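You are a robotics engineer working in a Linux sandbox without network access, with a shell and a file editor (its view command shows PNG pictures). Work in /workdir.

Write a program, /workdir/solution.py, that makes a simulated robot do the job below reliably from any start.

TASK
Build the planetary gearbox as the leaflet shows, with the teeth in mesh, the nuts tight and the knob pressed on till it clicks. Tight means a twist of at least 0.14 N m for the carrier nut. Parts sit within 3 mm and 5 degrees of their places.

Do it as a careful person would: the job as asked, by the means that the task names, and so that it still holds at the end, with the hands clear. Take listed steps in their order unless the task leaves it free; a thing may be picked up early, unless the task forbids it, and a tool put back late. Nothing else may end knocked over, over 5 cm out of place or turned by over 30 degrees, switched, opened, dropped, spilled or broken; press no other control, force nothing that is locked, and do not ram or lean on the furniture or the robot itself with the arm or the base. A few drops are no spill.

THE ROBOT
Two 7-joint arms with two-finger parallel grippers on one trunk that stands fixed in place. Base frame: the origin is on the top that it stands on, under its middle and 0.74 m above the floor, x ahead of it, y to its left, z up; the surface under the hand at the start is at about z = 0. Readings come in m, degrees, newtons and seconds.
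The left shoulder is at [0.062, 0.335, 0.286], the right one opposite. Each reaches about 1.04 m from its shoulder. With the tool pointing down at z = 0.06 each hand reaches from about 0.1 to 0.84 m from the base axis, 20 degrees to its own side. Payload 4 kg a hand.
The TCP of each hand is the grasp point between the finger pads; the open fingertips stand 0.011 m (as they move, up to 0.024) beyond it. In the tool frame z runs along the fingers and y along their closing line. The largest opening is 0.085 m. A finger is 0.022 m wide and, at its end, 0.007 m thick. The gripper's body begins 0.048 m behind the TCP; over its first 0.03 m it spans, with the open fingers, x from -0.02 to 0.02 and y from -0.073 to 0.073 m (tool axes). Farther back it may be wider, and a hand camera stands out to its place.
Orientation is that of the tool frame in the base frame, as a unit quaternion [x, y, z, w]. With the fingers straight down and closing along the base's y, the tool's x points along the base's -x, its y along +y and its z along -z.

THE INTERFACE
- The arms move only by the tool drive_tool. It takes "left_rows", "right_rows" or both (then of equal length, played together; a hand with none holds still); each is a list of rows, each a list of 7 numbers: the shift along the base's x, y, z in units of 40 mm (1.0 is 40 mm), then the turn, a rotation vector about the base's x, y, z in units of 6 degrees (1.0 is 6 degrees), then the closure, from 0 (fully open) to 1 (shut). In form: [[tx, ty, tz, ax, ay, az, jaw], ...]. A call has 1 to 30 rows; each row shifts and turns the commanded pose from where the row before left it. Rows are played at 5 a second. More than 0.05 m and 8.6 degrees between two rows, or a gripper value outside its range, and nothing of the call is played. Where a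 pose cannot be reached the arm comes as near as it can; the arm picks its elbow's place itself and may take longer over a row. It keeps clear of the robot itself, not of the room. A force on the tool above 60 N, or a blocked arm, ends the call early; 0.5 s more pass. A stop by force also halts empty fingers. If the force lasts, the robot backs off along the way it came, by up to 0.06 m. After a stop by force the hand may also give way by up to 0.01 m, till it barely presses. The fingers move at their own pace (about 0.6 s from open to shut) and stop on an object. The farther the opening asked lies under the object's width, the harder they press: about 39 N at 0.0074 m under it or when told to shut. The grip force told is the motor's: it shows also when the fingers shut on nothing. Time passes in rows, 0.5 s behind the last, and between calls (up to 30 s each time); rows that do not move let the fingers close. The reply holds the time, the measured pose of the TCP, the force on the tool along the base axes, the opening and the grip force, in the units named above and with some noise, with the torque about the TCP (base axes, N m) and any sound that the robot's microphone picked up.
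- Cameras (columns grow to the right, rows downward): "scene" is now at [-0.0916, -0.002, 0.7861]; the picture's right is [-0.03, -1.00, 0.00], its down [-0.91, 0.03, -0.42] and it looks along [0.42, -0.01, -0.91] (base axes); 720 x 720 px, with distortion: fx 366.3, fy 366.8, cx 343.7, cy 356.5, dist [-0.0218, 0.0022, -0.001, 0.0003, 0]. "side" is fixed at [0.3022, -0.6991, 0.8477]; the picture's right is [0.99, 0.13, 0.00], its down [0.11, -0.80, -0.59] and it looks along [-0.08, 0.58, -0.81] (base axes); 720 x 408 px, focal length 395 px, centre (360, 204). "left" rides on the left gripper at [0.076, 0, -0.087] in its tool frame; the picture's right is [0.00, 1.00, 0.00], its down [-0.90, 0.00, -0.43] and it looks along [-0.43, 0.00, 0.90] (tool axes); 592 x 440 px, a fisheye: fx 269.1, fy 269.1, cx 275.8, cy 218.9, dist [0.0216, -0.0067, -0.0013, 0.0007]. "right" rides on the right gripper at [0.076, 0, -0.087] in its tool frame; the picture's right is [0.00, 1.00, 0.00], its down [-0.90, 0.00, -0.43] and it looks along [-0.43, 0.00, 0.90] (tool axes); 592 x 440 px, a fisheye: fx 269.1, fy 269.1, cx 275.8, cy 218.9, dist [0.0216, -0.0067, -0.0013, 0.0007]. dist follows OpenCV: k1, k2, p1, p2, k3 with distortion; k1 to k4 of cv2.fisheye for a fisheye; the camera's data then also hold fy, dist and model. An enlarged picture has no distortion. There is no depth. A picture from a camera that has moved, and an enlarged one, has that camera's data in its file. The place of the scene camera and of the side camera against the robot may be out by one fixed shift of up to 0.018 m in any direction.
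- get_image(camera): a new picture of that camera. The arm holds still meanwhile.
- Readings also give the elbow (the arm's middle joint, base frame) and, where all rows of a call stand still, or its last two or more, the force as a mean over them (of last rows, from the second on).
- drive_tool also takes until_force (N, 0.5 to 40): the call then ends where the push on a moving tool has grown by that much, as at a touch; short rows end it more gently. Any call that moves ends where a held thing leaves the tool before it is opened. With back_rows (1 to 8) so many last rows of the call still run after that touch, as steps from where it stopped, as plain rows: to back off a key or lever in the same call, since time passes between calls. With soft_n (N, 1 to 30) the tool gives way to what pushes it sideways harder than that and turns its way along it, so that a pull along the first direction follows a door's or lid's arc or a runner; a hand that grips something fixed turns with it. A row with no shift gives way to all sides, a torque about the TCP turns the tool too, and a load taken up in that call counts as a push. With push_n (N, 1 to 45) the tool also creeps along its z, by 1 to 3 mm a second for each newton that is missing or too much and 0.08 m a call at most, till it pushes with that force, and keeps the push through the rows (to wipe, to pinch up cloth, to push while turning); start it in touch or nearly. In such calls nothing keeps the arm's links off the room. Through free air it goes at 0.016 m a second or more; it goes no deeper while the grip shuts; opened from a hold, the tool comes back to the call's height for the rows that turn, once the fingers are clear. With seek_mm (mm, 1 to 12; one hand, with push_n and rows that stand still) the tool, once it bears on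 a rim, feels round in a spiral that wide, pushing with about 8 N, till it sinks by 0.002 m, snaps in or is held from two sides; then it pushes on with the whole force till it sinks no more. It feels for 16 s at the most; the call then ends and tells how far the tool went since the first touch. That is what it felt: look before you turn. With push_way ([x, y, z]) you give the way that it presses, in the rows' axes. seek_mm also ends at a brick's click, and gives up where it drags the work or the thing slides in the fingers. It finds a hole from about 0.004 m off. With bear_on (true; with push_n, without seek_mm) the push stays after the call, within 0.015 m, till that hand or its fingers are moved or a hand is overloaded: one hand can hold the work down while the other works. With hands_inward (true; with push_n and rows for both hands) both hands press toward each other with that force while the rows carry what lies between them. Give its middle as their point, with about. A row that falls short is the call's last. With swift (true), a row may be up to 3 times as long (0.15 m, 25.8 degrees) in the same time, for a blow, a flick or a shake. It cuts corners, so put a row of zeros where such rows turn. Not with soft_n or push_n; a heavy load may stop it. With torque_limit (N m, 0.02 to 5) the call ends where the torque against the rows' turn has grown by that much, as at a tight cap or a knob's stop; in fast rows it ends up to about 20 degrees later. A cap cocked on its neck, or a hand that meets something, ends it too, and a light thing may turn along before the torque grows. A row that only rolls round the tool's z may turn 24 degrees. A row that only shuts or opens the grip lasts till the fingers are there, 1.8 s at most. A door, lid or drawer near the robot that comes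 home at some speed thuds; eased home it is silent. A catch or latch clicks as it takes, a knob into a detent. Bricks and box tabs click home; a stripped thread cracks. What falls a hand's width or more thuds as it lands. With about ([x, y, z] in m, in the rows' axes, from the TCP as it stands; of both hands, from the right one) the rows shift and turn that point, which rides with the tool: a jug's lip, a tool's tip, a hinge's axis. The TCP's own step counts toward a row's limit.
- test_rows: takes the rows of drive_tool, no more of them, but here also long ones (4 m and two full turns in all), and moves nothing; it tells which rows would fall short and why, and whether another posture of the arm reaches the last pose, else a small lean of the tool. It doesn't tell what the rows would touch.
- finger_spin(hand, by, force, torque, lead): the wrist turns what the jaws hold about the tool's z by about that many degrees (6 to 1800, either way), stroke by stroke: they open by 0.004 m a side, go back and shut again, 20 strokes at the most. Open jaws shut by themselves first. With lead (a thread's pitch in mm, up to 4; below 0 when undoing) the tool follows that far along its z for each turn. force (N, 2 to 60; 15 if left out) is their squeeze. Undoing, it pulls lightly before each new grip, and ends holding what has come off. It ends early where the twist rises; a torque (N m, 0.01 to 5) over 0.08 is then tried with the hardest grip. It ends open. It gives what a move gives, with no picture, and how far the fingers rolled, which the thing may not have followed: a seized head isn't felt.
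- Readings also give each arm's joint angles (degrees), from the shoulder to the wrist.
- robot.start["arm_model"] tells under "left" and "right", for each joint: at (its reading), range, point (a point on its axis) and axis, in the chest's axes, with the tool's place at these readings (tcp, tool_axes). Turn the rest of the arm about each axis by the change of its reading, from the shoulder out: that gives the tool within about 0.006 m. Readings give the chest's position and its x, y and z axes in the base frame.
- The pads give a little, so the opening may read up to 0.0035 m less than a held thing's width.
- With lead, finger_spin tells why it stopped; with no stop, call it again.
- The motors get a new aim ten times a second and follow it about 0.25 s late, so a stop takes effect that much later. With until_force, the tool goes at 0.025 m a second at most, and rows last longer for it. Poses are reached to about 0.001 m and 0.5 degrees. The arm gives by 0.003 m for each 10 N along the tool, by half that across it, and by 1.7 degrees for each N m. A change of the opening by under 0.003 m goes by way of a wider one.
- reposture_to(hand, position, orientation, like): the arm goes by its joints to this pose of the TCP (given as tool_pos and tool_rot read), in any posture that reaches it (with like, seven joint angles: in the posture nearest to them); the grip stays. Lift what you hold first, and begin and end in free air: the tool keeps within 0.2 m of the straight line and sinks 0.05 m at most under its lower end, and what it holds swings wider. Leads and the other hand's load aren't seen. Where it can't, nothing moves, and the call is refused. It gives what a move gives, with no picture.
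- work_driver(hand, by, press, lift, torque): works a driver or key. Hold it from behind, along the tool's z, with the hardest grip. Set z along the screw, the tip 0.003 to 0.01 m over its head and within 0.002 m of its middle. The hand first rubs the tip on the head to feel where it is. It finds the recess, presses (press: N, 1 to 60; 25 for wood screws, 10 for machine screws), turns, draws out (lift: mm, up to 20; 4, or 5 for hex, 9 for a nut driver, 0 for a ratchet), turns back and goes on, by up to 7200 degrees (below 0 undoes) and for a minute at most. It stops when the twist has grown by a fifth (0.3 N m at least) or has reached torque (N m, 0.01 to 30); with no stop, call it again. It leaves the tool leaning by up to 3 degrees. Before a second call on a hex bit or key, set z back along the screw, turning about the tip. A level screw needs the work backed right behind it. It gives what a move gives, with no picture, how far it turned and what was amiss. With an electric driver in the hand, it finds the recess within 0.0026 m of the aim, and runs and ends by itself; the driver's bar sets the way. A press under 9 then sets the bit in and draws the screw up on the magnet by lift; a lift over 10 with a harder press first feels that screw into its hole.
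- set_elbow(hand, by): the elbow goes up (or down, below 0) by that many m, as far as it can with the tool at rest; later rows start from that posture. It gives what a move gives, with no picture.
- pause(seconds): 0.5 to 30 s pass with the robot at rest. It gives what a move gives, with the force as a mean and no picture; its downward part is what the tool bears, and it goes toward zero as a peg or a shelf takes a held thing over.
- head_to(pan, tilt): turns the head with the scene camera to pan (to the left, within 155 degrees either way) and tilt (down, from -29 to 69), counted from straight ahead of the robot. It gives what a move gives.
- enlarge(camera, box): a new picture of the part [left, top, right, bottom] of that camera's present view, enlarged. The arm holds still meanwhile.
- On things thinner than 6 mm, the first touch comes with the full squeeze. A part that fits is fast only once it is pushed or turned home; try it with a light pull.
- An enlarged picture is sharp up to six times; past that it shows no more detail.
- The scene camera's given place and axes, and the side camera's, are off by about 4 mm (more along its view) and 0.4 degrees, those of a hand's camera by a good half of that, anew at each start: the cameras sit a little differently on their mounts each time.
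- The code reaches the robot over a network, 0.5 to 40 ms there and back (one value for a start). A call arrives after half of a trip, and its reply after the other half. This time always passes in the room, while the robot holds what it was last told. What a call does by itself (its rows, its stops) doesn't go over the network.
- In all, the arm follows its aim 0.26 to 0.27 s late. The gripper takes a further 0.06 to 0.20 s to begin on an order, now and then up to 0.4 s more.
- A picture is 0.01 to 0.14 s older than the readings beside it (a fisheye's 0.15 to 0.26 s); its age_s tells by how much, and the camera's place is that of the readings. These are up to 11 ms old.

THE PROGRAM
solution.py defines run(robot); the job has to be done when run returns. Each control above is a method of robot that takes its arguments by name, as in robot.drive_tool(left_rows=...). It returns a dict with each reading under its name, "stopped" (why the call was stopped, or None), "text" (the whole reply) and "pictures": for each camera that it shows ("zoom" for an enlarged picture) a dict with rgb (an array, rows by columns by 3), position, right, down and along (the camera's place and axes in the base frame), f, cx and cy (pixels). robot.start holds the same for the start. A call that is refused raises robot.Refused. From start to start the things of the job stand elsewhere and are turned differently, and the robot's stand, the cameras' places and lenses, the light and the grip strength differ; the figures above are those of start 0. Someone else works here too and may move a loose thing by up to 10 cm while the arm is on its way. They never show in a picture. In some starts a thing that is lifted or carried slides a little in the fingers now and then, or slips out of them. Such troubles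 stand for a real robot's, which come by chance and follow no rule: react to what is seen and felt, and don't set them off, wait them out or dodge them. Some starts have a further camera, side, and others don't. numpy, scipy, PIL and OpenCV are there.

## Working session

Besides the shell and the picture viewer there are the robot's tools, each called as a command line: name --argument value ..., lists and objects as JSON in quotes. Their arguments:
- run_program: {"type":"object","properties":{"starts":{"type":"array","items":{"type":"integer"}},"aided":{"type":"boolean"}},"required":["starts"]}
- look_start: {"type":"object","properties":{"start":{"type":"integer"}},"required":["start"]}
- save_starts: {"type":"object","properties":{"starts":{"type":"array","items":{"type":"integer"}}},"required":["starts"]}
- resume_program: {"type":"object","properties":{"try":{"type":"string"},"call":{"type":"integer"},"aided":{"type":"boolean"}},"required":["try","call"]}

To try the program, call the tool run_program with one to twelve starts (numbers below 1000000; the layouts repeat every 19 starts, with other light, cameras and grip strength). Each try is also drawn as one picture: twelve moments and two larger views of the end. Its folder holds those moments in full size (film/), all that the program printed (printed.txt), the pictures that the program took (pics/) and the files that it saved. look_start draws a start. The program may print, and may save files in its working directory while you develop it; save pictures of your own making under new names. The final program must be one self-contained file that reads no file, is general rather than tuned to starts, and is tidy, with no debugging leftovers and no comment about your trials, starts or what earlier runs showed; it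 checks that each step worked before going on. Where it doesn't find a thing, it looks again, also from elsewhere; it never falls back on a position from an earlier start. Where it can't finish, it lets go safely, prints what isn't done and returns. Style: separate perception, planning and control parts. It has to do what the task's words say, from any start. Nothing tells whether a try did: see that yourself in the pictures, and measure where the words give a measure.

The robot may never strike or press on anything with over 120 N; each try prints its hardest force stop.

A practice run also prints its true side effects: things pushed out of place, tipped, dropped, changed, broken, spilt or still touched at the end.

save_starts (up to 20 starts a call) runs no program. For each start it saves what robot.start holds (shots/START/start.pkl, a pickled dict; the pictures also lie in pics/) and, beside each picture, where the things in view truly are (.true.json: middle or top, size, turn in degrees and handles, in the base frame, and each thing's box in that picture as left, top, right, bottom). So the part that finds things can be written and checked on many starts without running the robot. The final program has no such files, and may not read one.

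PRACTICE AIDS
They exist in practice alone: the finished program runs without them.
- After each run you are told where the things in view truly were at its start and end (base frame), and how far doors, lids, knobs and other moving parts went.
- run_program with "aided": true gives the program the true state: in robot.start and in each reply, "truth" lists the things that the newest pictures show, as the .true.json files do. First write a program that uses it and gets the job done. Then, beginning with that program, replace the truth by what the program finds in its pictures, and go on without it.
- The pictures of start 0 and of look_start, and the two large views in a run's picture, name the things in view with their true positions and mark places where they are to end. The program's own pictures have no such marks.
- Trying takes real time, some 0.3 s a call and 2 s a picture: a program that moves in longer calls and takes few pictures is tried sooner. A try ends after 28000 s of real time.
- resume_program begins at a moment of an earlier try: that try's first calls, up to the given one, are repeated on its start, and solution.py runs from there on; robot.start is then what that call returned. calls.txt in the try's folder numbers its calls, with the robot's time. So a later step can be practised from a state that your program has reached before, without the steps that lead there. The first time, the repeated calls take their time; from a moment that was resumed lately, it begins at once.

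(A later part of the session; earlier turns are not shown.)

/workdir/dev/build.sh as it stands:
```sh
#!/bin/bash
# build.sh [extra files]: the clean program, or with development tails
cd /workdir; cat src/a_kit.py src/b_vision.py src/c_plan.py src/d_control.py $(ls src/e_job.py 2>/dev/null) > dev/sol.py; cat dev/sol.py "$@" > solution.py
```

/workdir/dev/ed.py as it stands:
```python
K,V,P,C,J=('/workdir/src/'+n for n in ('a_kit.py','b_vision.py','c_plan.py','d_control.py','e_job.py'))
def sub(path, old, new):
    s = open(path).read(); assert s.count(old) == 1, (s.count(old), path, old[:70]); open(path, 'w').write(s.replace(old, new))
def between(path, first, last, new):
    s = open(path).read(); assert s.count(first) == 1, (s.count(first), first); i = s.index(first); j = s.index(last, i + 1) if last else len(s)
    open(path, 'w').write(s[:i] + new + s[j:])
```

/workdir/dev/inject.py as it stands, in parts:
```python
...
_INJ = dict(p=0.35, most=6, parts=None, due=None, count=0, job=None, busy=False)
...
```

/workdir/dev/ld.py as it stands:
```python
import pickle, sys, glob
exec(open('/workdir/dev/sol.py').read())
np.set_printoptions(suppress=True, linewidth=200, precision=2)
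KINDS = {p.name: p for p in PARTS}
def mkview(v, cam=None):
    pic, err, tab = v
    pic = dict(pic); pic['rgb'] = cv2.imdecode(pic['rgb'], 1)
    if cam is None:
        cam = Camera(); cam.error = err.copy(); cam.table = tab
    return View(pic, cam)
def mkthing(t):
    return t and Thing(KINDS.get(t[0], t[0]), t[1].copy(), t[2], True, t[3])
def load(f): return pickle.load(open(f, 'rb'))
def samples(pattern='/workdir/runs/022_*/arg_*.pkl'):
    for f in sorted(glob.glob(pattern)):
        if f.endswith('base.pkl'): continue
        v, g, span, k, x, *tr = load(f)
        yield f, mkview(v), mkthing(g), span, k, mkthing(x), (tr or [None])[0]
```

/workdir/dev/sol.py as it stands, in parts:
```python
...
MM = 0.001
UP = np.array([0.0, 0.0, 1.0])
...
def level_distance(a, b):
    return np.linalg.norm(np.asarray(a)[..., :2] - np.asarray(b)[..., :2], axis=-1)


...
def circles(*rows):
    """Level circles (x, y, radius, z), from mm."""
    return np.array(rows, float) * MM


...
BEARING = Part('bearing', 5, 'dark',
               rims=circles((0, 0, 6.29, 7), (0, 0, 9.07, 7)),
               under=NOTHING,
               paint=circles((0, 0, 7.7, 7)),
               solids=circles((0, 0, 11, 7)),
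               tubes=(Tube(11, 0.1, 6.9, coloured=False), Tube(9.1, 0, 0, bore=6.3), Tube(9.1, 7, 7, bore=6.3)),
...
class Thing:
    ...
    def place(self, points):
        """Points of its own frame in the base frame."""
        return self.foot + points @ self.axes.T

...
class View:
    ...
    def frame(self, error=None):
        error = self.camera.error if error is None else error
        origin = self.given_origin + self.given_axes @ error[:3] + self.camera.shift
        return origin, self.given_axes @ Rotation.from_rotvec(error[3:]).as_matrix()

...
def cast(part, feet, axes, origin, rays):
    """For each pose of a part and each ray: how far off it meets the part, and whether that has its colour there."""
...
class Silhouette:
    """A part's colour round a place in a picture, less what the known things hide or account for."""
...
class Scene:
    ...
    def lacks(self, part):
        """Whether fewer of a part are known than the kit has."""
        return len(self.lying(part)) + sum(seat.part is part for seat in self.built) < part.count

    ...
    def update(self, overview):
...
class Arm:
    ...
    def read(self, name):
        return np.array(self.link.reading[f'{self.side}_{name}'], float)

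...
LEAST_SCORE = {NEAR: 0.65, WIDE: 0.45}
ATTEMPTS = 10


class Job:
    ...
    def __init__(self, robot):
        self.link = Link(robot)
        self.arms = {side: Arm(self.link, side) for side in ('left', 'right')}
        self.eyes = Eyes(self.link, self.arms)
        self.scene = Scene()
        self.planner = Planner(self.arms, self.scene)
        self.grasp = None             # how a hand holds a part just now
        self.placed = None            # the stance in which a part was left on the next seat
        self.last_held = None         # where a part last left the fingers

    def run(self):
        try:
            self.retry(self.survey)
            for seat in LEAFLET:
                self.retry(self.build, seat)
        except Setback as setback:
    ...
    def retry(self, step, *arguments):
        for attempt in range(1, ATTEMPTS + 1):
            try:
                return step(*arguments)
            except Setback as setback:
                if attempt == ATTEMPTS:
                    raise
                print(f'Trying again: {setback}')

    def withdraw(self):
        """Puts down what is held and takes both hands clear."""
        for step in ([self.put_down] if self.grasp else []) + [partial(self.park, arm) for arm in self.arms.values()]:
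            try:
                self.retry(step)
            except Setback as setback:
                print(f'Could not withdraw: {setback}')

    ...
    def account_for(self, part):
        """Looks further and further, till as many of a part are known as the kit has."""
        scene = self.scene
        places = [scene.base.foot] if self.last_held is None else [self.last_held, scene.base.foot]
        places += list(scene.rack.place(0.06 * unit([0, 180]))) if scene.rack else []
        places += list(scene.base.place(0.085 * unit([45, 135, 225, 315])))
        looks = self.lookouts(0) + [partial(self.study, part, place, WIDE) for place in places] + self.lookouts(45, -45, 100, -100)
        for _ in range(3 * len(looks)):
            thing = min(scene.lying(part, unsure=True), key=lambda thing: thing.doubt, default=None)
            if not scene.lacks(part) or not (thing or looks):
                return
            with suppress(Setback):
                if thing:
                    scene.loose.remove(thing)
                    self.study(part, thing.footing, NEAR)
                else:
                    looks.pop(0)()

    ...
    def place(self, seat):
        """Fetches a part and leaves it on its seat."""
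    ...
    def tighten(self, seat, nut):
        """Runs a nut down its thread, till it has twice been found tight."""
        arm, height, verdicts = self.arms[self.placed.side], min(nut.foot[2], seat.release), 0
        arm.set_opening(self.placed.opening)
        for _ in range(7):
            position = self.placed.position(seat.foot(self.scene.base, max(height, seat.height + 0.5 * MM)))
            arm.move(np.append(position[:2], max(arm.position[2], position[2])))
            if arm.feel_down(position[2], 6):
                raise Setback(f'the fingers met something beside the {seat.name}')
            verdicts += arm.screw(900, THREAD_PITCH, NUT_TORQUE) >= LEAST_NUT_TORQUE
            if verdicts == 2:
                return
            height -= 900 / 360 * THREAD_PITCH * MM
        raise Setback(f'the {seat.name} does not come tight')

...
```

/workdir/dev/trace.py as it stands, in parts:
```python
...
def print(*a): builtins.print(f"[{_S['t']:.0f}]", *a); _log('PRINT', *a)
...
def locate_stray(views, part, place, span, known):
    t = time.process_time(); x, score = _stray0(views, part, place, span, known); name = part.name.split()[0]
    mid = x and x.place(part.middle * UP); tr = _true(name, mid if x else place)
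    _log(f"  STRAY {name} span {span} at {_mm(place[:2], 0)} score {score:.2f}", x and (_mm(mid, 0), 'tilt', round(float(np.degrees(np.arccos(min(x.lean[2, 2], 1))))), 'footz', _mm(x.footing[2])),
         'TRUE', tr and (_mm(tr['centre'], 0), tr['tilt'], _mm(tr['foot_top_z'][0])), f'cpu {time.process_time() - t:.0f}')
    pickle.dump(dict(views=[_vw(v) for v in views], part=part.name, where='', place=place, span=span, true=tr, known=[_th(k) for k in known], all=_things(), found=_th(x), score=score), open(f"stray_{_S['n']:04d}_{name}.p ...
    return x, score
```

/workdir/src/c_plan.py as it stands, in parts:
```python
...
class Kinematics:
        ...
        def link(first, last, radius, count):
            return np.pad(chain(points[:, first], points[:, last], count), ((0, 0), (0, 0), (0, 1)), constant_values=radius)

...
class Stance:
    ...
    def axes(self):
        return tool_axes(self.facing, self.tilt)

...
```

View /workdir/pics/s.png

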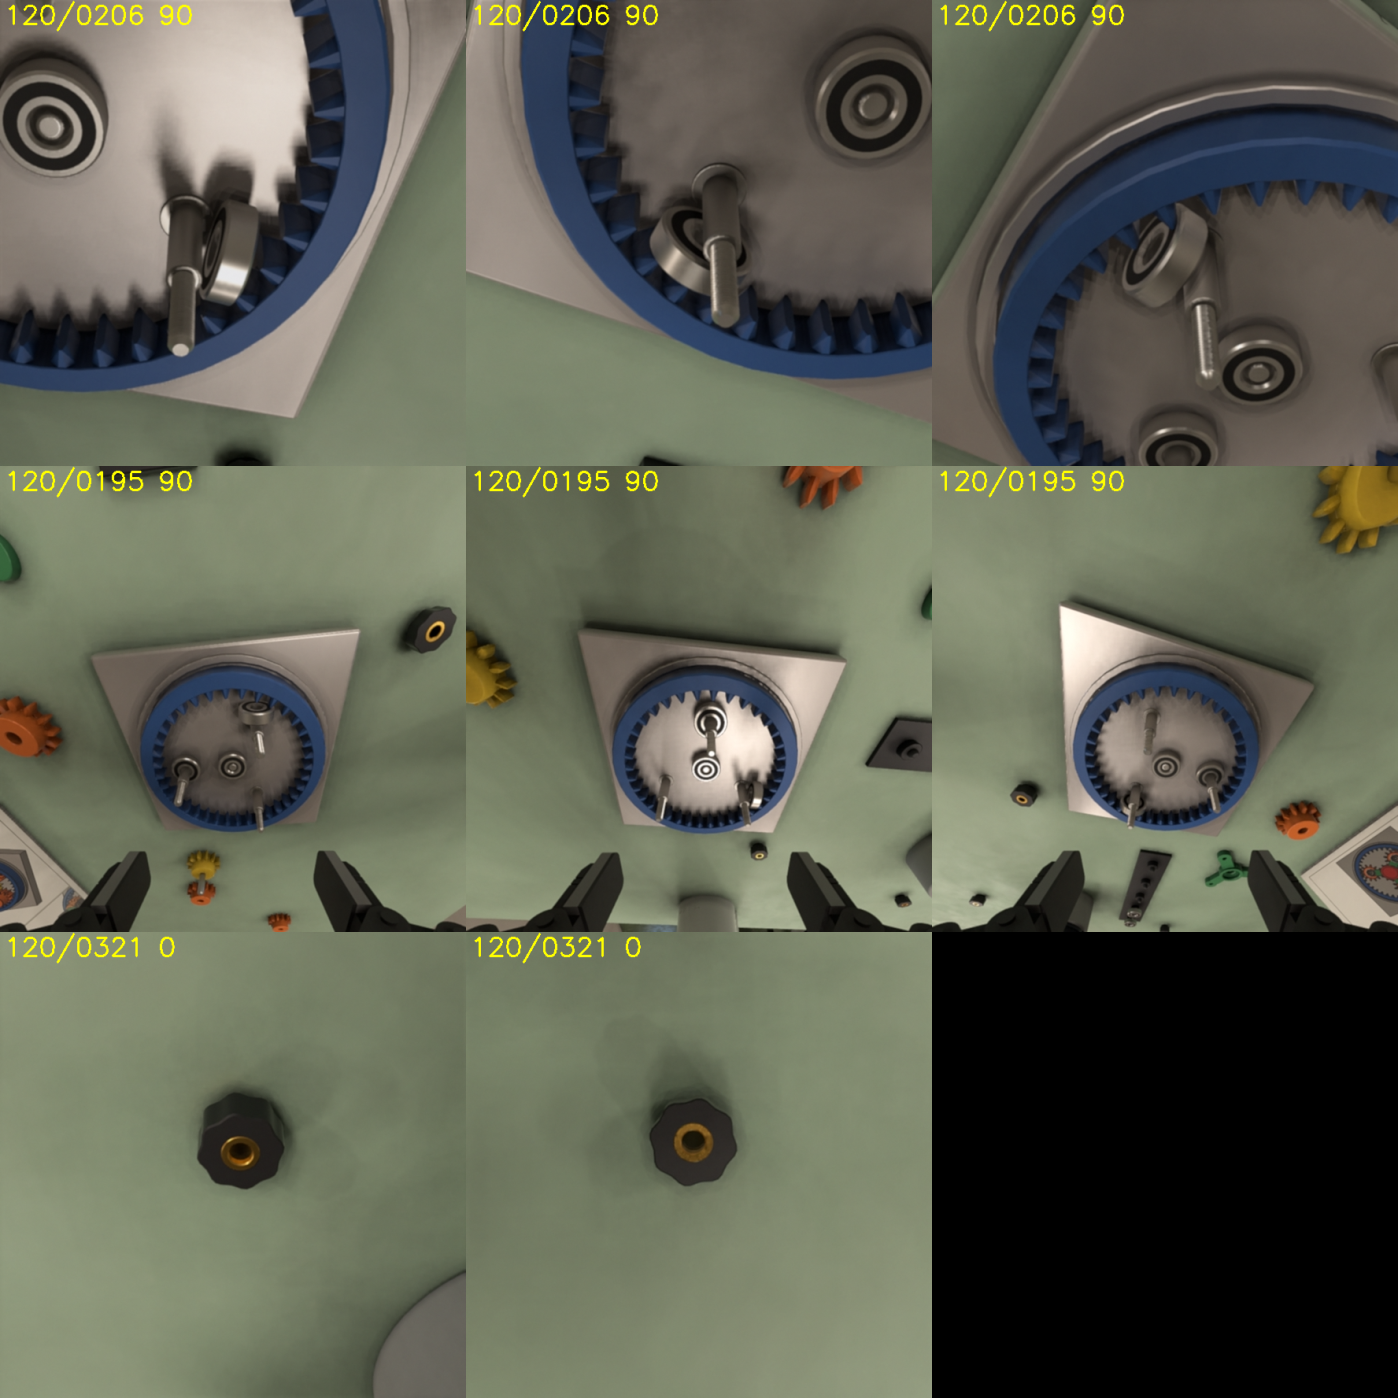

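```bash
cd /workdir; cat > /tmp/e7.py <<'E'
exec(open('/workdir/dev/ed.py').read())
sub(J, "ATTEMPTS = 10\n", "ATTEMPTS = 10\nPATIENCE = 4800                       # seconds after which no further attempt is begun\n")
sub(J, "        self.last_held = None         # where a part last left the fingers\n", """        self.last_held = None         # where a part last left the fingers
        self.deadline = self.link.reading['t'] + PATIENCE

    @property
    def late(self):
        return self.link.reading['t'] > self.deadline
""")
sub(J, "if attempt == ATTEMPTS:", "if attempt == ATTEMPTS or self.late:")
sub(J, '''takes both hands clear."""\n''', '''takes both hands clear."""\n        self.deadline = np.inf\n''')
sub(J, "if not scene.lacks(part) or not (thing or looks):", "if not scene.lacks(part) or not (thing or looks) or self.late:")
sub(J, "        for _ in range(7):\n            position = self.placed", "        for _ in range(10):\n            position = self.placed")
E
python /tmp/e7.py; cp -r src src_029
cat > /tmp/tail.py <<'E'

_INJ.update(p=.6, most=1, parts=[BEARING], w=[0,0,1,0])
LEAFLET = LEAFLET[:4]
PATIENCE = 1000
E
dev/build.sh dev/trace.py dev/inject.py /tmp/tail.py
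cat > dev/t_edge.py <<'E'
import sys, time; exec(open('/workdir/dev/ld.py').read())
OUT, RIM = float(sys.argv[1]), int(sys.argv[2])
def overlap(self, feet, axes):
    depth, coloured = cast(self.part, feet, axes, self.origin, self.rays); coloured = coloured.astype(np.float32)
    shared = coloured @ self.colour; inside = np.isfinite(depth).astype(np.float32) @ self.colour
    return np.array([shared, coloured @ self.weight + inside + OUT * (self.colour.sum() - inside) - shared])
Silhouette.overlap = overlap
if RIM: object.__setattr__(BEARING, 'rims', circles((0, 0, 6.29, 7), (0, 0, 9.07, 7), (0, 0, 10.8, 6.8), (0, 0, 4.2, 7)))
_rim = Silhouette.rim_score
def rim_score(self, feet, axes):
    flip = (axes[:, :, 2] @ -self.frame[:, 2] < 0)[:, None]
    return _rim(self, np.where(flip, feet + 7 * MM * axes[:, :, 2], feet), np.where(flip[..., None], axes * [1, -1, -1], axes))
if RIM: Silhouette.rim_score = rim_score
files = sorted(glob.glob('/workdir/runs/028_start120/stray_*.pkl'))[:20] + [f'/workdir/runs/028_start{n}_bearing.pkl' for n in ('127/stray_0257', '127/stray_0267', '127/stray_0287', '131/stray_0144', '130/stray_0135', '114/stray_0107')]
out = []
for f in files:
    d = load(f); views = [mkview(v) for v in d['views']]
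    x, s = locate_stray(views, BEARING, d['place'], d['span'], [mkthing(k) for k in d['known']])
    c = np.array([.239, .132, .025]) if '120' in f else np.array(d['true']['centre']); e = np.linalg.norm(x.place(BEARING.middle * UP) - c) * 1000
    there = level_distance(c, d['place']) < d['span'] * 1.2
    out.append(f"{'W' if d['span'] > .05 else 'N'}{'+' if there else '-'}{s:.2f}" + (f"(e{e:.0f},t{np.degrees(np.arccos(min(1, x.lean[2, 2]))):.0f})" if there else ''))
print(sys.argv[1:], ' '.join(out), flush=True)
E
cd dev; (for a in "1 1" "0.3 0" "0.3 1" "0.1 1"; do OMP_NUM_THREADS=1 python t_edge.py $a; done > /tmp/edge.txt 2>&1 &)
```

```text
(no output)
```

run_program --starts '[133,134,135,136,140,141,144,145]' --aided true

```text
start 133: the program crashed; ended at 288 s after 139 calls; force stops 0; side effects: none; picture: runs/031_start133/film.png
truly, at the start (base frame, m): gearbox base middle [0.264, -0.051, 0.03], turned -91.0 degrees; ring gear middle [0.19, 0.18, 0.008], turned -95.0 degrees; ball bearing middle [0.225, -0.173, 0.016], turned -81.0 degrees; ball bearing middle [0.232, -0.216, 0.016], turned -81.0 degrees; ball bearing middle [0.239, -0.26, 0.016], turned -81.0 degrees; ball bearing middle [0.247, -0.303, 0.016], turned -81.0 degrees; ball bearing middle [0.254, -0.346, 0.016], turned -81.0 degrees; sun gear middle [0.359, -0.224, 0.024], turned -119.0 degrees; planet gear middle [0.228, 0.344, 0.011], turned -177.0 degrees; planet gear middle [0.319, 0.274, 0.011], turned -137.0 degrees; planet gear middle [0.101, 0.023, 0.011], turned 125.0 degrees; planet carrier middle [0.493, -0.444, 0.006], turned 179.0 degrees; carrier nut middle [0.397, 0.037, 0.007], turned 179.0 degrees; carrier nut middle [0.406, -0.412,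 0.007], turned -98.0 degrees; carrier nut middle [0.412, -0.145, 0.007], turned 40.0 degrees; drive knob middle [0.362, -0.352, 0.009], turned -5.0 degrees
truly, at the end (base frame, m): gearbox base middle [0.264, -0.051, 0.03], turned -91.0 degrees; ring gear middle [0.265, -0.052, 0.022], turned -141.0 degrees; ball bearing middle [0.225, -0.173, 0.016], turned -81.0 degrees; ball bearing middle [0.232, -0.216, 0.016], turned -81.0 degrees; ball bearing middle [0.239, -0.26, 0.016], turned -81.0 degrees; ball bearing middle [0.247, -0.303, 0.016], turned -81.0 degrees; ball bearing middle [0.37, 0.139, 0.004], turned -47.0 degrees; sun gear middle [0.359, -0.224, 0.024], turned -119.0 degrees; planet gear middle [0.228, 0.344, 0.011], turned -177.0 degrees; planet gear middle [0.319, 0.274, 0.011], turned -137.0 degrees; planet gear middle [0.101, 0.023, 0.011], turned 125.0 degrees; planet carrier middle [0.493, -0.444, 0.006], turned 179.0 degrees; carrier nut middle [0.397, 0.037, 0.007], turned 179.0 degrees; carrier nut middle [0.406, -0.412, 0.007], turned -98.0 degrees; carrier nut middle [0.412, -0.145, 0.007], turned 40.0 degrees; drive knob middle [0.362, -0.352, 0.009], turned -5.0 degrees
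[139] INJECT late bearing base [8.0, -30.0] now ([7.0, -31.0, 18.0], 0)
[140] Trying again: the bearing slipped out of the fingers
Traceback (most recent call last):
  File "solution.py", line 2291, in run
    try: _run0(robot)
         ~~~~~^^^^^^^
  File "solution.py", line 2205, in run
    Job(robot).run()
    ~~~~~~~~~~~~~~^^
  File "solution.py", line 1777, in run
    self.retry(self.build, seat)
    ~~~~~~~~~~^^^^^^^^^^^^^^^^^^
  File "solution.py", line 1785, in retry
    return step(*arguments)
  File "solution.py", line 2275, in g
    x = f(self, *a, **k)
  File "solution.py", line 2079, in build
    self.place(seat)
    ~~~~~~~~~~^^^^^^
  File "solution.py", line 2095, in place
    self.fetch(seat)
    ~~~~~~~~~~^^^^^^
  File "solution.py", line 1971, in fetch
    thing, stance = self.planner.fetch(self.candidates(seat.part), seat)
                                       ~~~~~~~~~~~~~~~^^^^^^^^^^^
  File "solution.py", line 1913, in candidates
    self.scene.update(self.eyes.overview('scene'))
    ~~~~~~~~~~~~~~~~~^^^^^^^^^^^^^^^^^^^^^^^^^^^^^
  File "solution.py", line 2276, in g
    if after: _log(after(self, x, *a))
                   ~~~~~^^^^^^^^^^^^^
  File "solution.py", line 2283, in _scene
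    line = ' '.join(f"{_nm(t.kind)[:3]}({t.foot[0] * 1000:.0f},{t.foot[1] * 1000:.0f})" + '?' * t.doubt + '~' * t.unsure for t in [s.base, s.rack] + s.loose if t)
  File "solution.py", line 2283, in <genexpr>
    line = ' '.join(f"{_nm(t.kind)[:3]}({t.foot[0] * 1000:.0f},{t.foot[1] * 1000:.0f})" + '?' * t.doubt + '~' * t.unsure for t in [s.base, s.rack] + s.loose if t)
                                                                                                          ~~~~^~~~~~~~~~
TypeError: can't multiply sequence by non-int of type 'numpy.bool'

start 134: the program ran to its end; ended at 311 s after 176 calls; force stops 0; side effects: none; picture: runs/031_start134/film.png
truly, at the start (base frame, m): gearbox base middle [0.271, 0.168, 0.03], turned -91.0 degrees; ring gear middle [0.196, 0.365, 0.008], turned -177.0 degrees; ball bearing middle [0.236, 0.025, 0.016], turned -93.0 degrees; ball bearing middle [0.234, -0.019, 0.016], turned -93.0 degrees; ball bearing middle [0.232, -0.063, 0.016], turned -93.0 degrees; ball bearing middle [0.229, -0.107, 0.016], turned -93.0 degrees; ball bearing middle [0.227, -0.151, 0.016], turned -93.0 degrees; sun gear middle [0.41, 0.135, 0.024], turned -67.0 degrees; planet gear middle [0.199, 0.542, 0.011], turned -22.0 degrees; planet gear middle [0.419, 0.308, 0.011], turned 47.0 degrees; planet gear middle [0.409, 0.42, 0.011], turned 88.0 degrees; planet carrier middle [0.397, 0.025, 0.006], turned -176.0 degrees; carrier nut middle [0.097, 0.131, 0.007], turned -4.0 degrees; carrier nut middle [0.295, -0.101, 0.007], turned 153.0 degrees; carrier nut middle [0.26, -0.285, 0.007], turned -13.0 degrees; drive knob middle [0.089, 0.059, 0.009], turned 72.0 degrees
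truly, at the end (base frame, m): gearbox base middle [0.271, 0.168, 0.03], turned -91.0 degrees; ring gear middle [0.271, 0.168, 0.022], turned 139.0 degrees; ball bearing middle [0.271, 0.168, 0.019], turned -94.0 degrees; ball bearing middle [0.254, 0.199, 0.019], turned 127.0 degrees; ball bearing middle [0.232, -0.063, 0.016], turned -93.0 degrees; ball bearing middle [0.229, -0.107, 0.016], turned -93.0 degrees; ball bearing middle [0.306, 0.167, 0.019], turned -22.0 degrees; sun gear middle [0.41, 0.135, 0.024], turned -67.0 degrees; planet gear middle [0.199, 0.542, 0.011], turned -22.0 degrees; planet gear middle [0.419, 0.308, 0.011], turned 47.0 degrees; planet gear middle [0.409, 0.42, 0.011], turned 88.0 degrees; planet carrier middle [0.397, 0.025, 0.006], turned -176.0 degrees; carrier nut middle [0.097, 0.131, 0.007], turned -4.0 degrees; carrier nut middle [0.295, -0.101, 0.007], turned 153.0 degrees; carrier nut middle [0.26, -0.285, 0.007], turned -13.0 degrees; drive knob middle [0.089, 0.059, 0.009], turned 72.0 degrees
[112] INJECT late bearing base [-7.0, -68.0] now ([-11.0, -105.0, 4.0], 180)
[113] Trying again: the bearing slipped out of the fingers
wall 298 cpu 30 MB 285

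start 135: the program crashed; ended at 237 s after 119 calls; force stops 0; side effects: none; picture: runs/031_start135/film.png
truly, at the start (base frame, m): gearbox base middle [0.256, -0.045, 0.03], turned -91.0 degrees; ring gear middle [0.211, 0.178, 0.008], turned -168.0 degrees; ball bearing middle [0.223, -0.174, 0.016], turned -88.0 degrees; ball bearing middle [0.224, -0.218, 0.016], turned -88.0 degrees; ball bearing middle [0.226, -0.262, 0.016], turned -88.0 degrees; ball bearing middle [0.227, -0.306, 0.016], turned -88.0 degrees; ball bearing middle [0.228, -0.35, 0.016], turned -88.0 degrees; sun gear middle [0.407, -0.06, 0.024], turned 45.0 degrees; planet gear middle [0.334, 0.151, 0.011], turned 167.0 degrees; planet gear middle [0.363, 0.238, 0.011], turned 130.0 degrees; planet gear middle [0.514, 0.241, 0.011], turned -28.0 degrees; planet carrier middle [0.335, -0.347, 0.006], turned -158.0 degrees; carrier nut middle [0.123, -0.02, 0.007], turned 59.0 degrees; carrier nut middle [0.189, -0.464, 0.007], turned -87.0 degrees; carrier nut middle [0.381, -0.25, 0.007], turned 69.0 degrees; drive knob middle [0.073, -0.183, 0.009], turned -170.0 degrees
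truly, at the end (base frame, m): gearbox base middle [0.256, -0.045, 0.03], turned -91.0 degrees; ring gear middle [0.256, -0.045, 0.022], turned 160.0 degrees; ball bearing middle [0.223, -0.174, 0.016], turned -88.0 degrees; ball bearing middle [0.224, -0.218, 0.016], turned -88.0 degrees; ball bearing middle [0.225, -0.262, 0.016], turned -88.0 degrees; ball bearing middle [0.28, 0.081, 0.004], turned -65.0 degrees; ball bearing middle [0.228, -0.35, 0.016], turned -88.0 degrees; sun gear middle [0.407, -0.06, 0.024], turned 45.0 degrees; planet gear middle [0.334, 0.151, 0.011], turned 167.0 degrees; planet gear middle [0.363, 0.238, 0.011], turned 130.0 degrees; planet gear middle [0.514, 0.241, 0.011], turned -28.0 degrees; planet carrier middle [0.335, -0.347, 0.006], turned -158.0 degrees; carrier nut middle [0.123, -0.02, 0.007], turned 59.0 degrees; carrier nut middle [0.189, -0.464, 0.007], turned -87.0 degrees; carrier nut middle [0.381, -0.25, 0.007], turned 69.0 degrees; drive knob middle [0.073, -0.183, 0.009], turned -170.0 degrees
[139] INJECT late bearing base [-1.0, 0.0] now ([-0.0, -0.0, 19.0], 0)
[141] Trying again: the bearing slipped out of the fingers
Traceback (most recent call last):
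  File "solution.py", line 2291, in run
    try: _run0(robot)
         ~~~~~^^^^^^^
  File "solution.py", line 2205, in run
    Job(robot).run()
    ~~~~~~~~~~~~~~^^
  File "solution.py", line 1777, in run
    self.retry(self.build, seat)
    ~~~~~~~~~~^^^^^^^^^^^^^^^^^^
  File "solution.py", line 1785, in retry
    return step(*arguments)
  File "solution.py", line 2275, in g
    x = f(self, *a, **k)
  File "solution.py", line 2079, in build
    self.place(seat)
    ~~~~~~~~~~^^^^^^
  File "solution.py", line 2095, in place
    self.fetch(seat)
    ~~~~~~~~~~^^^^^^
  File "solution.py", line 1971, in fetch
    thing, stance = self.planner.fetch(self.candidates(seat.part), seat)
                                       ~~~~~~~~~~~~~~~^^^^^^^^^^^
  File "solution.py", line 1913, in candidates
    self.scene.update(self.eyes.overview('scene'))
    ~~~~~~~~~~~~~~~~~^^^^^^^^^^^^^^^^^^^^^^^^^^^^^
  File "solution.py", line 2276, in g
    if after: _log(after(self, x, *a))
                   ~~~~~^^^^^^^^^^^^^
  File "solution.py", line 2283, in _scene
    line = ' '.join(f"{_nm(t.kind)[:3]}({t.foot[0] * 1000:.0f},{t.foot[1] * 1000:.0f})" + '?' * t.doubt + '~' * t.unsure for t in [s.base, s.rack] + s.loose if t)
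  File "solution.py", line 2283, in <genexpr>
    line = ' '.join(f"{_nm(t.kind)[:3]}({t.foot[0] * 1000:.0f},{t.foot[1] * 1000:.0f})" + '?' * t.doubt + '~' * t.unsure for t in [s.base, s.rack] + s.loose if t)
                                                                                                          ~~~~^~~~~~~~~~
TypeError: can't multiply sequence by non-int of type 'numpy.bool'

start 136: the program ran to its end; ended at 319 s after 179 calls; force stops 0; side effects: none; picture: runs/031_start136/film.png
truly, at the start (base frame, m): gearbox base middle [0.337, 0.221, 0.03], turned -88.0 degrees; ring gear middle [0.211, 0.41, 0.008], turned -26.0 degrees; ball bearing middle [0.311, 0.085, 0.016], turned -86.0 degrees; ball bearing middle [0.314, 0.041, 0.016], turned -86.0 degrees; ball bearing middle [0.318, -0.003, 0.016], turned -86.0 degrees; ball bearing middle [0.321, -0.047, 0.016], turned -86.0 degrees; ball bearing middle [0.325, -0.09, 0.016], turned -86.0 degrees; sun gear middle [0.371, 0.352, 0.024], turned -164.0 degrees; planet gear middle [0.482, 0.557, 0.011], turned -57.0 degrees; planet gear middle [0.184, 0.558, 0.011], turned -5.0 degrees; planet gear middle [0.472, 0.304, 0.011], turned 140.0 degrees; planet carrier middle [0.434, 0.035, 0.006], turned 90.0 degrees; carrier nut middle [0.214, 0.046, 0.007], turned -48.0 degrees; carrier nut middle [0.434, -0.094, 0.007], turned -160.0 degrees; carrier nut middle [0.25, 0.09, 0.007], turned -2.0 degrees; drive knob middle [0.101, 0.126, 0.009], turned -13.0 degrees
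truly, at the end (base frame, m): gearbox base middle [0.337, 0.221, 0.03], turned -88.0 degrees; ring gear middle [0.337, 0.222, 0.022], turned -23.0 degrees; ball bearing middle [0.336, 0.221, 0.019], turned -97.0 degrees; ball bearing middle [0.317, 0.251, 0.019], turned -97.0 degrees; ball bearing middle [0.318, -0.003, 0.016], turned -86.0 degrees; ball bearing middle [0.354, 0.13, 0.004], turned 90.0 degrees; ball bearing middle [0.372, 0.223, 0.019], turned -20.0 degrees; sun gear middle [0.371, 0.352, 0.024], turned -164.0 degrees; planet gear middle [0.482, 0.557, 0.011], turned -57.0 degrees; planet gear middle [0.184, 0.558, 0.011], turned -5.0 degrees; planet gear middle [0.472, 0.304, 0.011], turned 140.0 degrees; planet carrier middle [0.434, 0.035, 0.006], turned 90.0 degrees; carrier nut middle [0.214, 0.046, 0.007], turned -48.0 degrees; carrier nut middle [0.434, -0.094, 0.007], turned -160.0 degrees; carrier nut middle [0.25, 0.09, 0.007], turned -2.0 degrees; drive knob middle [0.101, 0.126, 0.009], turned -13.0 degrees
[123] INJECT late bearing base [14.0, -63.0] now ([17.0, -91.0, 4.0], 180)
[124] Trying again: the bearing slipped out of the fingers
wall 315 cpu 37 MB 292

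start 140: the program crashed; ended at 114 s after 47 calls; force stops 0; side effects: none; picture: runs/031_start140/film.png
truly, at the start (base frame, m): gearbox base middle [0.282, 0.208, 0.03], turned -91.0 degrees; ring gear middle [0.228, 0.429, 0.008], turned -88.0 degrees; ball bearing middle [0.285, 0.045, 0.016], turned -94.0 degrees; ball bearing middle [0.283, 0.002, 0.016], turned -94.0 degrees; ball bearing middle [0.28, -0.042, 0.016], turned -94.0 degrees; ball bearing middle [0.277, -0.086, 0.016], turned -94.0 degrees; ball bearing middle [0.274, -0.13, 0.016], turned -94.0 degrees; sun gear middle [0.35, 0.408, 0.024], turned -65.0 degrees; planet gear middle [0.456, 0.396, 0.011], turned -13.0 degrees; planet gear middle [0.125, 0.558, 0.011], turned 95.0 degrees; planet gear middle [0.416, 0.157, 0.011], turned 44.0 degrees; planet carrier middle [0.448, 0.051, 0.006], turned -92.0 degrees; carrier nut middle [0.37, 0.088, 0.007], turned -24.0 degrees; carrier nut middle [0.22, 0.058, 0.007], turned -166.0 degrees; carrier nut middle [0.478, -0.101, 0.007], turned -175.0 degrees; drive knob middle [0.376, -0.055, 0.009], turned 156.0 degrees
truly, at the end (base frame, m): gearbox base middle [0.282, 0.208, 0.03], turned -91.0 degrees; ring gear middle [0.401, -0.218, 0.008], turned -70.0 degrees; ball bearing middle [0.285, 0.045, 0.016], turned -94.0 degrees; ball bearing middle [0.283, 0.002, 0.016], turned -94.0 degrees; ball bearing middle [0.28, -0.042, 0.016], turned -94.0 degrees; ball bearing middle [0.277, -0.086, 0.016], turned -94.0 degrees; ball bearing middle [0.274, -0.13, 0.016], turned -94.0 degrees; sun gear middle [0.35, 0.408, 0.024], turned -65.0 degrees; planet gear middle [0.456, 0.396, 0.011], turned -13.0 degrees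; planet gear middle [0.125, 0.558, 0.011], turned 95.0 degrees; planet gear middle [0.416, 0.157, 0.011], turned 44.0 degrees; planet carrier middle [0.448, 0.051, 0.006], turned -92.0 degrees; carrier nut middle [0.37, 0.088, 0.007], turned -24.0 degrees; carrier nut middle [0.22, 0.058, 0.007], turned -166.0 degrees; carrier nut middle [0.478, -0.101, 0.007], turned -175.0 degrees; drive knob middle [0.376, -0.055, 0.009], turned 156.0 degrees
Traceback (most recent call last):
  File "solution.py", line 2291, in run
    try: _run0(robot)
         ~~~~~^^^^^^^
  File "solution.py", line 2205, in run
    Job(robot).run()
    ~~~~~~~~~~~~~~^^
  File "solution.py", line 1777, in run
    self.retry(self.build, seat)
    ~~~~~~~~~~^^^^^^^^^^^^^^^^^^
  File "solution.py", line 1785, in retry
    return step(*arguments)
  File "solution.py", line 2275, in g
    x = f(self, *a, **k)
  File "solution.py", line 2079, in build
    self.place(seat)
    ~~~~~~~~~~^^^^^^
  File "solution.py", line 2095, in place
    self.fetch(seat)
    ~~~~~~~~~~^^^^^^
  File "solution.py", line 1971, in fetch
    thing, stance = self.planner.fetch(self.candidates(seat.part), seat)
                                       ~~~~~~~~~~~~~~~^^^^^^^^^^^
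  File "solution.py", line 1913, in candidates
    self.scene.update(self.eyes.overview('scene'))
    ~~~~~~~~~~~~~~~~~^^^^^^^^^^^^^^^^^^^^^^^^^^^^^
  File "solution.py", line 2276, in g
    if after: _log(after(self, x, *a))
                   ~~~~~^^^^^^^^^^^^^
  File "solution.py", line 2283, in _scene
    line = ' '.join(f"{_nm(t.kind)[:3]}({t.foot[0] * 1000:.0f},{t.foot[1] * 1000:.0f})" + '?' * t.doubt + '~' * t.unsure for t in [s.base, s.rack] + s.loose if t)
  File "solution.py", line 2283, in <genexpr>
    line = ' '.join(f"{_nm(t.kind)[:3]}({t.foot[0] * 1000:.0f},{t.foot[1] * 1000:.0f})" + '?' * t.doubt + '~' * t.unsure for t in [s.base, s.rack] + s.loose if t)
                                                                                                          ~~~~^~~~~~~~~~
TypeError: can't multiply sequence by non-int of type 'numpy.bool'

start 141: the program ran to its end; ended at 463 s after 232 calls; force stops 0; side effects: none; picture: runs/031_start141/film.png
truly, at the start (base frame, m): gearbox base middle [0.271, 0.009, 0.03], turned -105.0 degrees; ring gear middle [0.295, 0.207, 0.008], turned -65.0 degrees; ball bearing middle [0.319, -0.137, 0.016], turned -102.0 degrees; ball bearing middle [0.31, -0.18, 0.016], turned -102.0 degrees; ball bearing middle [0.3, -0.223, 0.016], turned -102.0 degrees; ball bearing middle [0.291, -0.266, 0.016], turned -102.0 degrees; ball bearing middle [0.281, -0.309, 0.016], turned -102.0 degrees; sun gear middle [0.254, 0.442, 0.024], turned -101.0 degrees; planet gear middle [0.45, 0.246, 0.011], turned 133.0 degrees; planet gear middle [0.318, 0.337, 0.011], turned 11.0 degrees; planet gear middle [0.534, 0.297, 0.011], turned 126.0 degrees; planet carrier middle [0.452, -0.124, 0.006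], turned -11.0 degrees; carrier nut middle [0.156, -0.201, 0.007], turned -122.0 degrees; carrier nut middle [0.431, -0.306, 0.007], turned -65.0 degrees; carrier nut middle [0.555, -0.384, 0.007], turned -96.0 degrees; drive knob middle [0.383, -0.236, 0.009], turned 88.0 degrees
truly, at the end (base frame, m): gearbox base middle [0.271, 0.009, 0.03], turned -105.0 degrees; ring gear middle [0.27, 0.008, 0.022], turned -65.0 degrees; ball bearing middle [0.271, 0.008, 0.019], turned 72.0 degrees; ball bearing middle [0.305, -0.001, 0.019], turned -143.0 degrees; ball bearing middle [0.3, -0.223, 0.016], turned -102.0 degrees; ball bearing middle [0.291, -0.266, 0.016], turned -102.0 degrees; ball bearing middle [0.262, 0.043, 0.019], turned -100.0 degrees; sun gear middle [0.254, 0.442, 0.024], turned -101.0 degrees; planet gear middle [0.45, 0.246, 0.011], turned 133.0 degrees; planet gear middle [0.318, 0.337, 0.011], turned 11.0 degrees; planet gear middle [0.534, 0.297, 0.011], turned 126.0 degrees; planet carrier middle [0.452, -0.124, 0.006], turned -11.0 degrees; carrier nut middle [0.156, -0.201, 0.007], turned -122.0 degrees; carrier nut middle [0.431, -0.306, 0.007], turned -65.0 degrees; carrier nut middle [0.555, -0.384, 0.007], turned -96.0 degrees; drive knob middle [0.383, -0.236, 0.009], turned 88.0 degrees
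[107] INJECT late bearing base [25.0, -48.0] now ([9.0, -26.0, 18.0], 180)
[109] Trying again: the bearing slipped out of the fingers
[220] Trying again: the left arm stopped: stopped in row 3 (left hand): the held thing left the tool; the commanded pose is now the measured one
wall 471 cpu 77 MB 285

start 144: the program ran to its end; ended at 395 s after 216 calls; force stops 0; side effects: none; picture: runs/031_start144/film.png
truly, at the start (base frame, m): gearbox base middle [0.32, 0.205, 0.03], turned 5.0 degrees; ring gear middle [0.228, 0.447, 0.008], turned -151.0 degrees; ball bearing middle [0.306, 0.08, 0.016], turned -79.0 degrees; ball bearing middle [0.314, 0.037, 0.016], turned -79.0 degrees; ball bearing middle [0.322, -0.006, 0.016], turned -79.0 degrees; ball bearing middle [0.33, -0.05, 0.016], turned -79.0 degrees; ball bearing middle [0.339, -0.093, 0.016], turned -79.0 degrees; sun gear middle [0.136, 0.226, 0.024], turned -90.0 degrees; planet gear middle [0.369, 0.378, 0.011], turned -66.0 degrees; planet gear middle [0.519, 0.503, 0.011], turned -105.0 degrees; planet gear middle [0.459, 0.287, 0.011], turned -50.0 degrees; planet carrier middle [0.461, 0.092, 0.006], turned 93.0 degrees; carrier nut middle [0.068, 0.105, 0.007], turned 1.0 degrees; carrier nut middle [0.398, -0.086, 0.007], turned -64.0 degrees; carrier nut middle [0.221, -0.136, 0.007], turned 130.0 degrees; drive knob middle [0.414, -0.011, 0.009], turned 65.0 degrees
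truly, at the end (base frame, m): gearbox base middle [0.32, 0.205, 0.03], turned 5.0 degrees; ring gear middle [0.32, 0.205, 0.022], turned 111.0 degrees; ball bearing middle [0.29, 0.184, 0.019], turned -107.0 degrees; ball bearing middle [0.314, 0.037, 0.016], turned -79.0 degrees; ball bearing middle [0.323, -0.006, 0.016], turned -79.0 degrees; ball bearing middle [0.317, 0.241, 0.019], turned -32.0 degrees; ball bearing middle [0.32, 0.205, 0.019], turned -106.0 degrees; sun gear middle [0.136, 0.226, 0.024], turned -90.0 degrees; planet gear middle [0.369, 0.378, 0.011], turned -66.0 degrees; planet gear middle [0.519, 0.503, 0.011], turned -105.0 degrees; planet gear middle [0.459, 0.287, 0.011], turned -50.0 degrees; planet carrier middle [0.461, 0.092, 0.006], turned 93.0 degrees; carrier nut middle [0.068, 0.105, 0.007], turned 1.0 degrees; carrier nut middle [0.398, -0.086, 0.007], turned -64.0 degrees; carrier nut middle [0.221, -0.136, 0.007], turned 130.0 degrees; drive knob middle [0.414, -0.011, 0.009], turned 65.0 degrees
[85] Trying again: the fingers did not close on the ring gear
[188] INJECT late bearing base [8.0, -12.0] now ([10.0, -16.0, 18.0], 0)
[190] Trying again: the bearing slipped out of the fingers
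wall 369 cpu 57 MB 446

start 145: the program ran to its end; ended at 334 s after 190 calls; force stops 0; side effects: none; picture: runs/031_start145/film.png
truly, at the start (base frame, m): gearbox base middle [0.232, 0.123, 0.03], turned -88.0 degrees; ring gear middle [0.248, 0.295, 0.008], turned -82.0 degrees; ball bearing middle [0.268, -0.011, 0.016], turned -97.0 degrees; ball bearing middle [0.263, -0.055, 0.016], turned -97.0 degrees; ball bearing middle [0.258, -0.099, 0.016], turned -97.0 degrees; ball bearing middle [0.253, -0.143, 0.016], turned -97.0 degrees; ball bearing middle [0.248, -0.186, 0.016], turned -97.0 degrees; sun gear middle [0.422, 0.051, 0.024], turned 151.0 degrees; planet gear middle [0.36, 0.284, 0.011], turned 96.0 degrees; planet gear middle [0.379, 0.415, 0.011], turned -177.0 degrees; planet gear middle [0.226, 0.424, 0.011], turned 73.0 degrees; planet carrier middle [0.114, -0.177, 0.006], turned -171.0 degrees; carrier nut middle [0.497, -0.16, 0.007], turned -43.0 degrees; carrier nut middle [0.424, -0.054, 0.007], turned 105.0 degrees; carrier nut middle [0.157, -0.025, 0.007], turned 58.0 degrees; drive knob middle [0.37, -0.021, 0.009], turned -172.0 degrees
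truly, at the end (base frame, m): gearbox base middle [0.232, 0.123, 0.03], turned -88.0 degrees; ring gear middle [0.232, 0.123, 0.022], turned -125.0 degrees; ball bearing middle [0.261, 0.024, 0.004], turned 101.0 degrees; ball bearing middle [0.232, 0.123, 0.019], turned -95.0 degrees; ball bearing middle [0.268, 0.124, 0.019], turned -35.0 degrees; ball bearing middle [0.213, 0.153, 0.019], turned -20.0 degrees; ball bearing middle [0.248, -0.186, 0.016], turned -97.0 degrees; sun gear middle [0.422, 0.051, 0.024], turned 151.0 degrees; planet gear middle [0.36, 0.284, 0.011], turned 96.0 degrees; planet gear middle [0.379, 0.415, 0.011], turned -177.0 degrees; planet gear middle [0.226, 0.424, 0.011], turned 73.0 degrees; planet carrier middle [0.114, -0.177, 0.006], turned -171.0 degrees; carrier nut middle [0.497, -0.16, 0.007], turned -43.0 degrees; carrier nut middle [0.424, -0.054, 0.007], turned 105.0 degrees; carrier nut middle [0.157, -0.025, 0.007], turned 58.0 degrees; drive knob middle [0.37, -0.021, 0.009], turned -172.0 degrees
[110] INJECT late bearing base [28.0, -78.0] now ([28.0, -98.0, 4.0], 180)
[111] Trying again: the bearing slipped out of the fingers
wall 328 cpu 39 MB 285
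```

```bash
cd /workdir; cat /tmp/edge.txt; for s in 133 141 144; do echo "--- $s"; awk '/INJECT/{f=1} f' runs/031_start$s/log.txt | grep -E "PRINT|STRAY|hover .*(rough|drag)|push_n|TOUCH|== " | cut -c1-260 | head -16; done; grep -B14 "did not close" runs/031_start144/log.txt | cut -c1-200
```

```text
['1', '1'] N-0.33 N-0.41 N-0.31 W+0.40(e7,t62) W+0.54(e0,t90) N+0.44(e1,t89) W-0.49 W-0.40 W-0.41 W-0.47 N+0.41(e0,t88) W+0.38(e1,t85) W+0.62(e1,t90) N+0.44(e0,t90) N-0.61 N-0.10 W+0.51(e1,t88) N+0.44(e0,t90) W+0.55(e0,t88) N+0.42(e0,t88) W+0.78(e1,t56) N+0.61(e1,t54) N+0.63(e1,t54) N+0.82(e1,t22) N+0.86(e1,t0) N+0.90(e1,t0)
['0.3', '0'] N-0.40 N-0.47 N-0.34 W+0.41(e9,t62) W+0.56(e0,t89) N+0.47(e1,t81) W-0.49 W-0.57 W-0.49 W-0.50 N+0.45(e0,t86) W+0.40(e89,t42) W+0.62(e1,t87) N+0.48(e0,t87) N-0.65 N-0.10 W+0.57(e0,t89) N+0.45(e0,t87) W+0.56(e0,t89) N+0.49(e1,t88) W+0.91(e1,t56) N+0.75(e1,t55) N+0.77(e1,t55) N+0.94(e1,t24) N+0.93(e1,t0) N+0.97(e1,t0)
['0.3', '1'] N-0.40 N-0.46 N-0.33 W+0.43(e9,t60) W+0.60(e0,t89) N+0.52(e0,t88) W-0.51 W-0.56 W-0.50 W-0.52 N+0.54(e1,t90) W+0.41(e1,t85) W+0.67(e1,t87) N+0.53(e0,t88) N-0.62 N-0.10 W+0.55(e1,t89) N+0.53(e0,t89) W+0.62(e0,t89) N+0.55(e0,t89) W+0.85(e1,t56) N+0.70(e1,t56) N+0.72(e1,t56) N+0.92(e1,t24) N+0.89(e1,t0) N+0.96(e1,t0)
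--- 133
PRINT INJECT late bearing base [8.0, -30.0] now ([7.0, -31.0, 18.0], 0)
PRINT Trying again: the bearing slipped out of the fingers
== bearing on the stub t140.4
  STRAY bearing span 0.09 at [273.0, -81.0] score 1.00 ([272.0, -81.0, 18.0], 'tilt', 0, 'footz', 14.0) TRUE ([272.0, -82.0, 18.0], 0, 14.0) cpu 5
  STRAY bearing span 0.025 at [272.0, -81.0] score 0.95 ([272.0, -81.0, 18.0], 'tilt', 0, 'footz', 14.0) TRUE ([272.0, -82.0, 18.0], 0, 14.0) cpu 7
 hover bearing right f50 t0 s1 c6.6 rough w0+0 risk5.5 drag[10.0, 6.0] at [272.0, -81.0, 14.0]
  #110 t225.9 drive_ r n8 d[10.0, 6.0, 0.0] r0.0 {'push_n': 3} p[282.3, -75.2, 44.8] w0.0 F[-1.3, -0.6, 3.6] 
  STRAY bearing span 0.025 at [277.0, -78.0] score 0.92 ([282.0, -75.0, 18.0], 'tilt', 0, 'footz', 14.0) TRUE ([282.0, -76.0, 18.0], 0, 14.0) cpu 7
 hover bearing left f-65 t-10 s1 c5.8 rough w22+4 risk4.5 at [282.0, -75.0, 14.0]
 hover bearing left f320 t-10 s1 c1.3 rough w22+4 risk0.0 at [370.0, 140.0, 0.0]
--- 141
PRINT INJECT late bearing base [25.0, -48.0] now ([9.0, -26.0, 18.0], 180)
PRINT Trying again: the bearing slipped out of the fingers
== bearing on the stub t109.2
  STRAY bearing span 0.09 at [296.0, -40.0] score 0.98 ([280.0, -18.0, 18.0], 'tilt', 0, 'footz', 14.0) TRUE ([280.0, -18.0, 18.0], 180, 14.0) cpu 6
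  STRAY bearing span 0.025 at [280.0, -18.0] score 0.95 ([280.0, -18.0, 18.0], 'tilt', 0, 'footz', 14.0) TRUE ([280.0, -18.0, 18.0], 180, 14.0) cpu 11
 hover bearing left f-76 t-10 s1 c10.4 rough w22+4 risk9.0 at [280.0, -18.0, 14.0]
PRINT Trying again: the left arm stopped: stopped in row 3 (left hand): the held thing left the tool; the commanded pose is now the measured one
== bearing on the stub t220.4
  STRAY bearing span 0.025 at [280.0, -18.0] score 0.91 ([270.0, -22.0, 18.0], 'tilt', 0, 'footz', 14.0) TRUE ([270.0, -22.0, 18.0], 180, 14.0) cpu 11
 hover bearing left f-10 t-10 s1 c10.2 rough w0+0 risk8.7 drag[-14.0, 20.0] at [270.0, -22.0, 14.0]
  #130 t279.6 drive_ l n17 d[-14.0, 20.0, 0.0] r0.0 {'push_n': 3} p[267.1, -3.6, 45.1] w0.0 F[0.5, -0.9, 2.9] 
  STRAY bearing span 0.025 at [263.0, -12.0] score 0.92 ([256.0, -2.0, 18.0], 'tilt', 0, 'footz', 14.0) TRUE ([257.0, -2.0, 18.0], 180, 14.0) cpu 9
  TOUCH bearing on the stub -0.2
== DONE bearing on the stub
== bearing on pin 1 t357.5
  TOUCH bearing on pin 1 -0.1
--- 144
PRINT INJECT late bearing base [8.0, -12.0] now ([10.0, -16.0, 18.0], 0)
PRINT Trying again: the bearing slipped out of the fingers
== bearing on the stub t189.8
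  STRAY bearing span 0.09 at [328.0, 193.0] score 1.01 ([330.0, 189.0, 18.0], 'tilt', 0, 'footz', 14.0) TRUE ([330.0, 189.0, 18.0], 0, 14.0) cpu 7
  STRAY bearing span 0.025 at [330.0, 189.0] score 0.90 ([330.0, 189.0, 18.0], 'tilt', 0, 'footz', 14.0) TRUE ([330.0, 189.0, 18.0], 0, 14.0) cpu 8
  TOUCH bearing on the stub -0.1
== DONE bearing on the stub
== bearing on pin 1 t299.4
  TOUCH bearing on pin 1 0.1
== DONE bearing on pin 1
== bearing on pin 2 t345.8
  TOUCH bearing on pin 2 -0.4
== DONE bearing on pin 2
  #24 enlarge {'camera': 'right', 'box': [133, 53, 399, 306]}
  BASE 1 ((12, 6, 3),) ([319.38, 204.58], 5.44, 'moved', [0.38, 1.58], 0.44) 
  BASE 3 ((8, 4, 2, 1.5),) ([320.69, 205.3], 5.44, 'moved', [1.31, 0.72], -0.01) ('cam', [-0.78, -0.75, 1.51, 3.71, -2.46, -1.1])
  #25 t62.0 drive_ r n3 d[0.0, 0.0, 0.0] r0.0  p[318.9, 203.3, 115.8] w26.6 F[0.06, 0.0, 0.03] 
 hover ring gear right f40 t10 s1 c4.3 rough w15+12 risk2.5 at [227.0, 446.0, 0.0]
  #26 t69.7 repost r n1 d[0.0, 0.0, 0.0] r0  p[262.4, 399.0, 112.2] w26.6 F[0.0, 0.0, -0.3] q[77, 72, 1, 18, 5, 82, -37]
  #28 enlarge {'camera': 'right', 'box': [101, 101, 320, 321]}
  FIT ring span 0.022 guess [226.9, 446.4, 0.0] -> ([1.27, 0.39, 0.04], 'yaw', -0.0, 'lean', [-0.0, 0.0, 0.0]) 0.72 0.1s
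    TRUE [1.1, 0.6] z [0.0, 15.0] tilt 0 yaw -151.0
  #29 t76.6 drive_ r n4 d[1.0, 0.2, -34.9] r-0.0  p[262.9, 399.7, 79.0] w26.6 F[-0.1, 0.1, 0.8] 
  #30 t79.8 drive_ r n13 d[0.0, 0.0, -50.0] r0.0 {'until_force': 8} p[263.5, 399.0, 27.7] w26.6 F[-0.4, 0.1, 0.0] 
  #31 t81.3 drive_ r n3 d[0.0, 0.0, 0.0] r0.0  p[263.4, 399.1, 27.9] w0.0 F[-0.03, 0.13, -0.05] 
  #32 t82.9 drive_ r n3 d[0.0, 0.0, 0.0] r0.0  p[263.4, 399.1, 27.9] w26.8 F[0.01, -0.04, -0.01] 
  #33 t85.4 drive_ r n10 d[0.0, 0.0, 80.4] r0.0  p[263.6, 399.8, 110.2] w26.8 F[-0.5, 0.1, -0.6] 
PRINT Trying again: the fingers did not close on the ring gear
```

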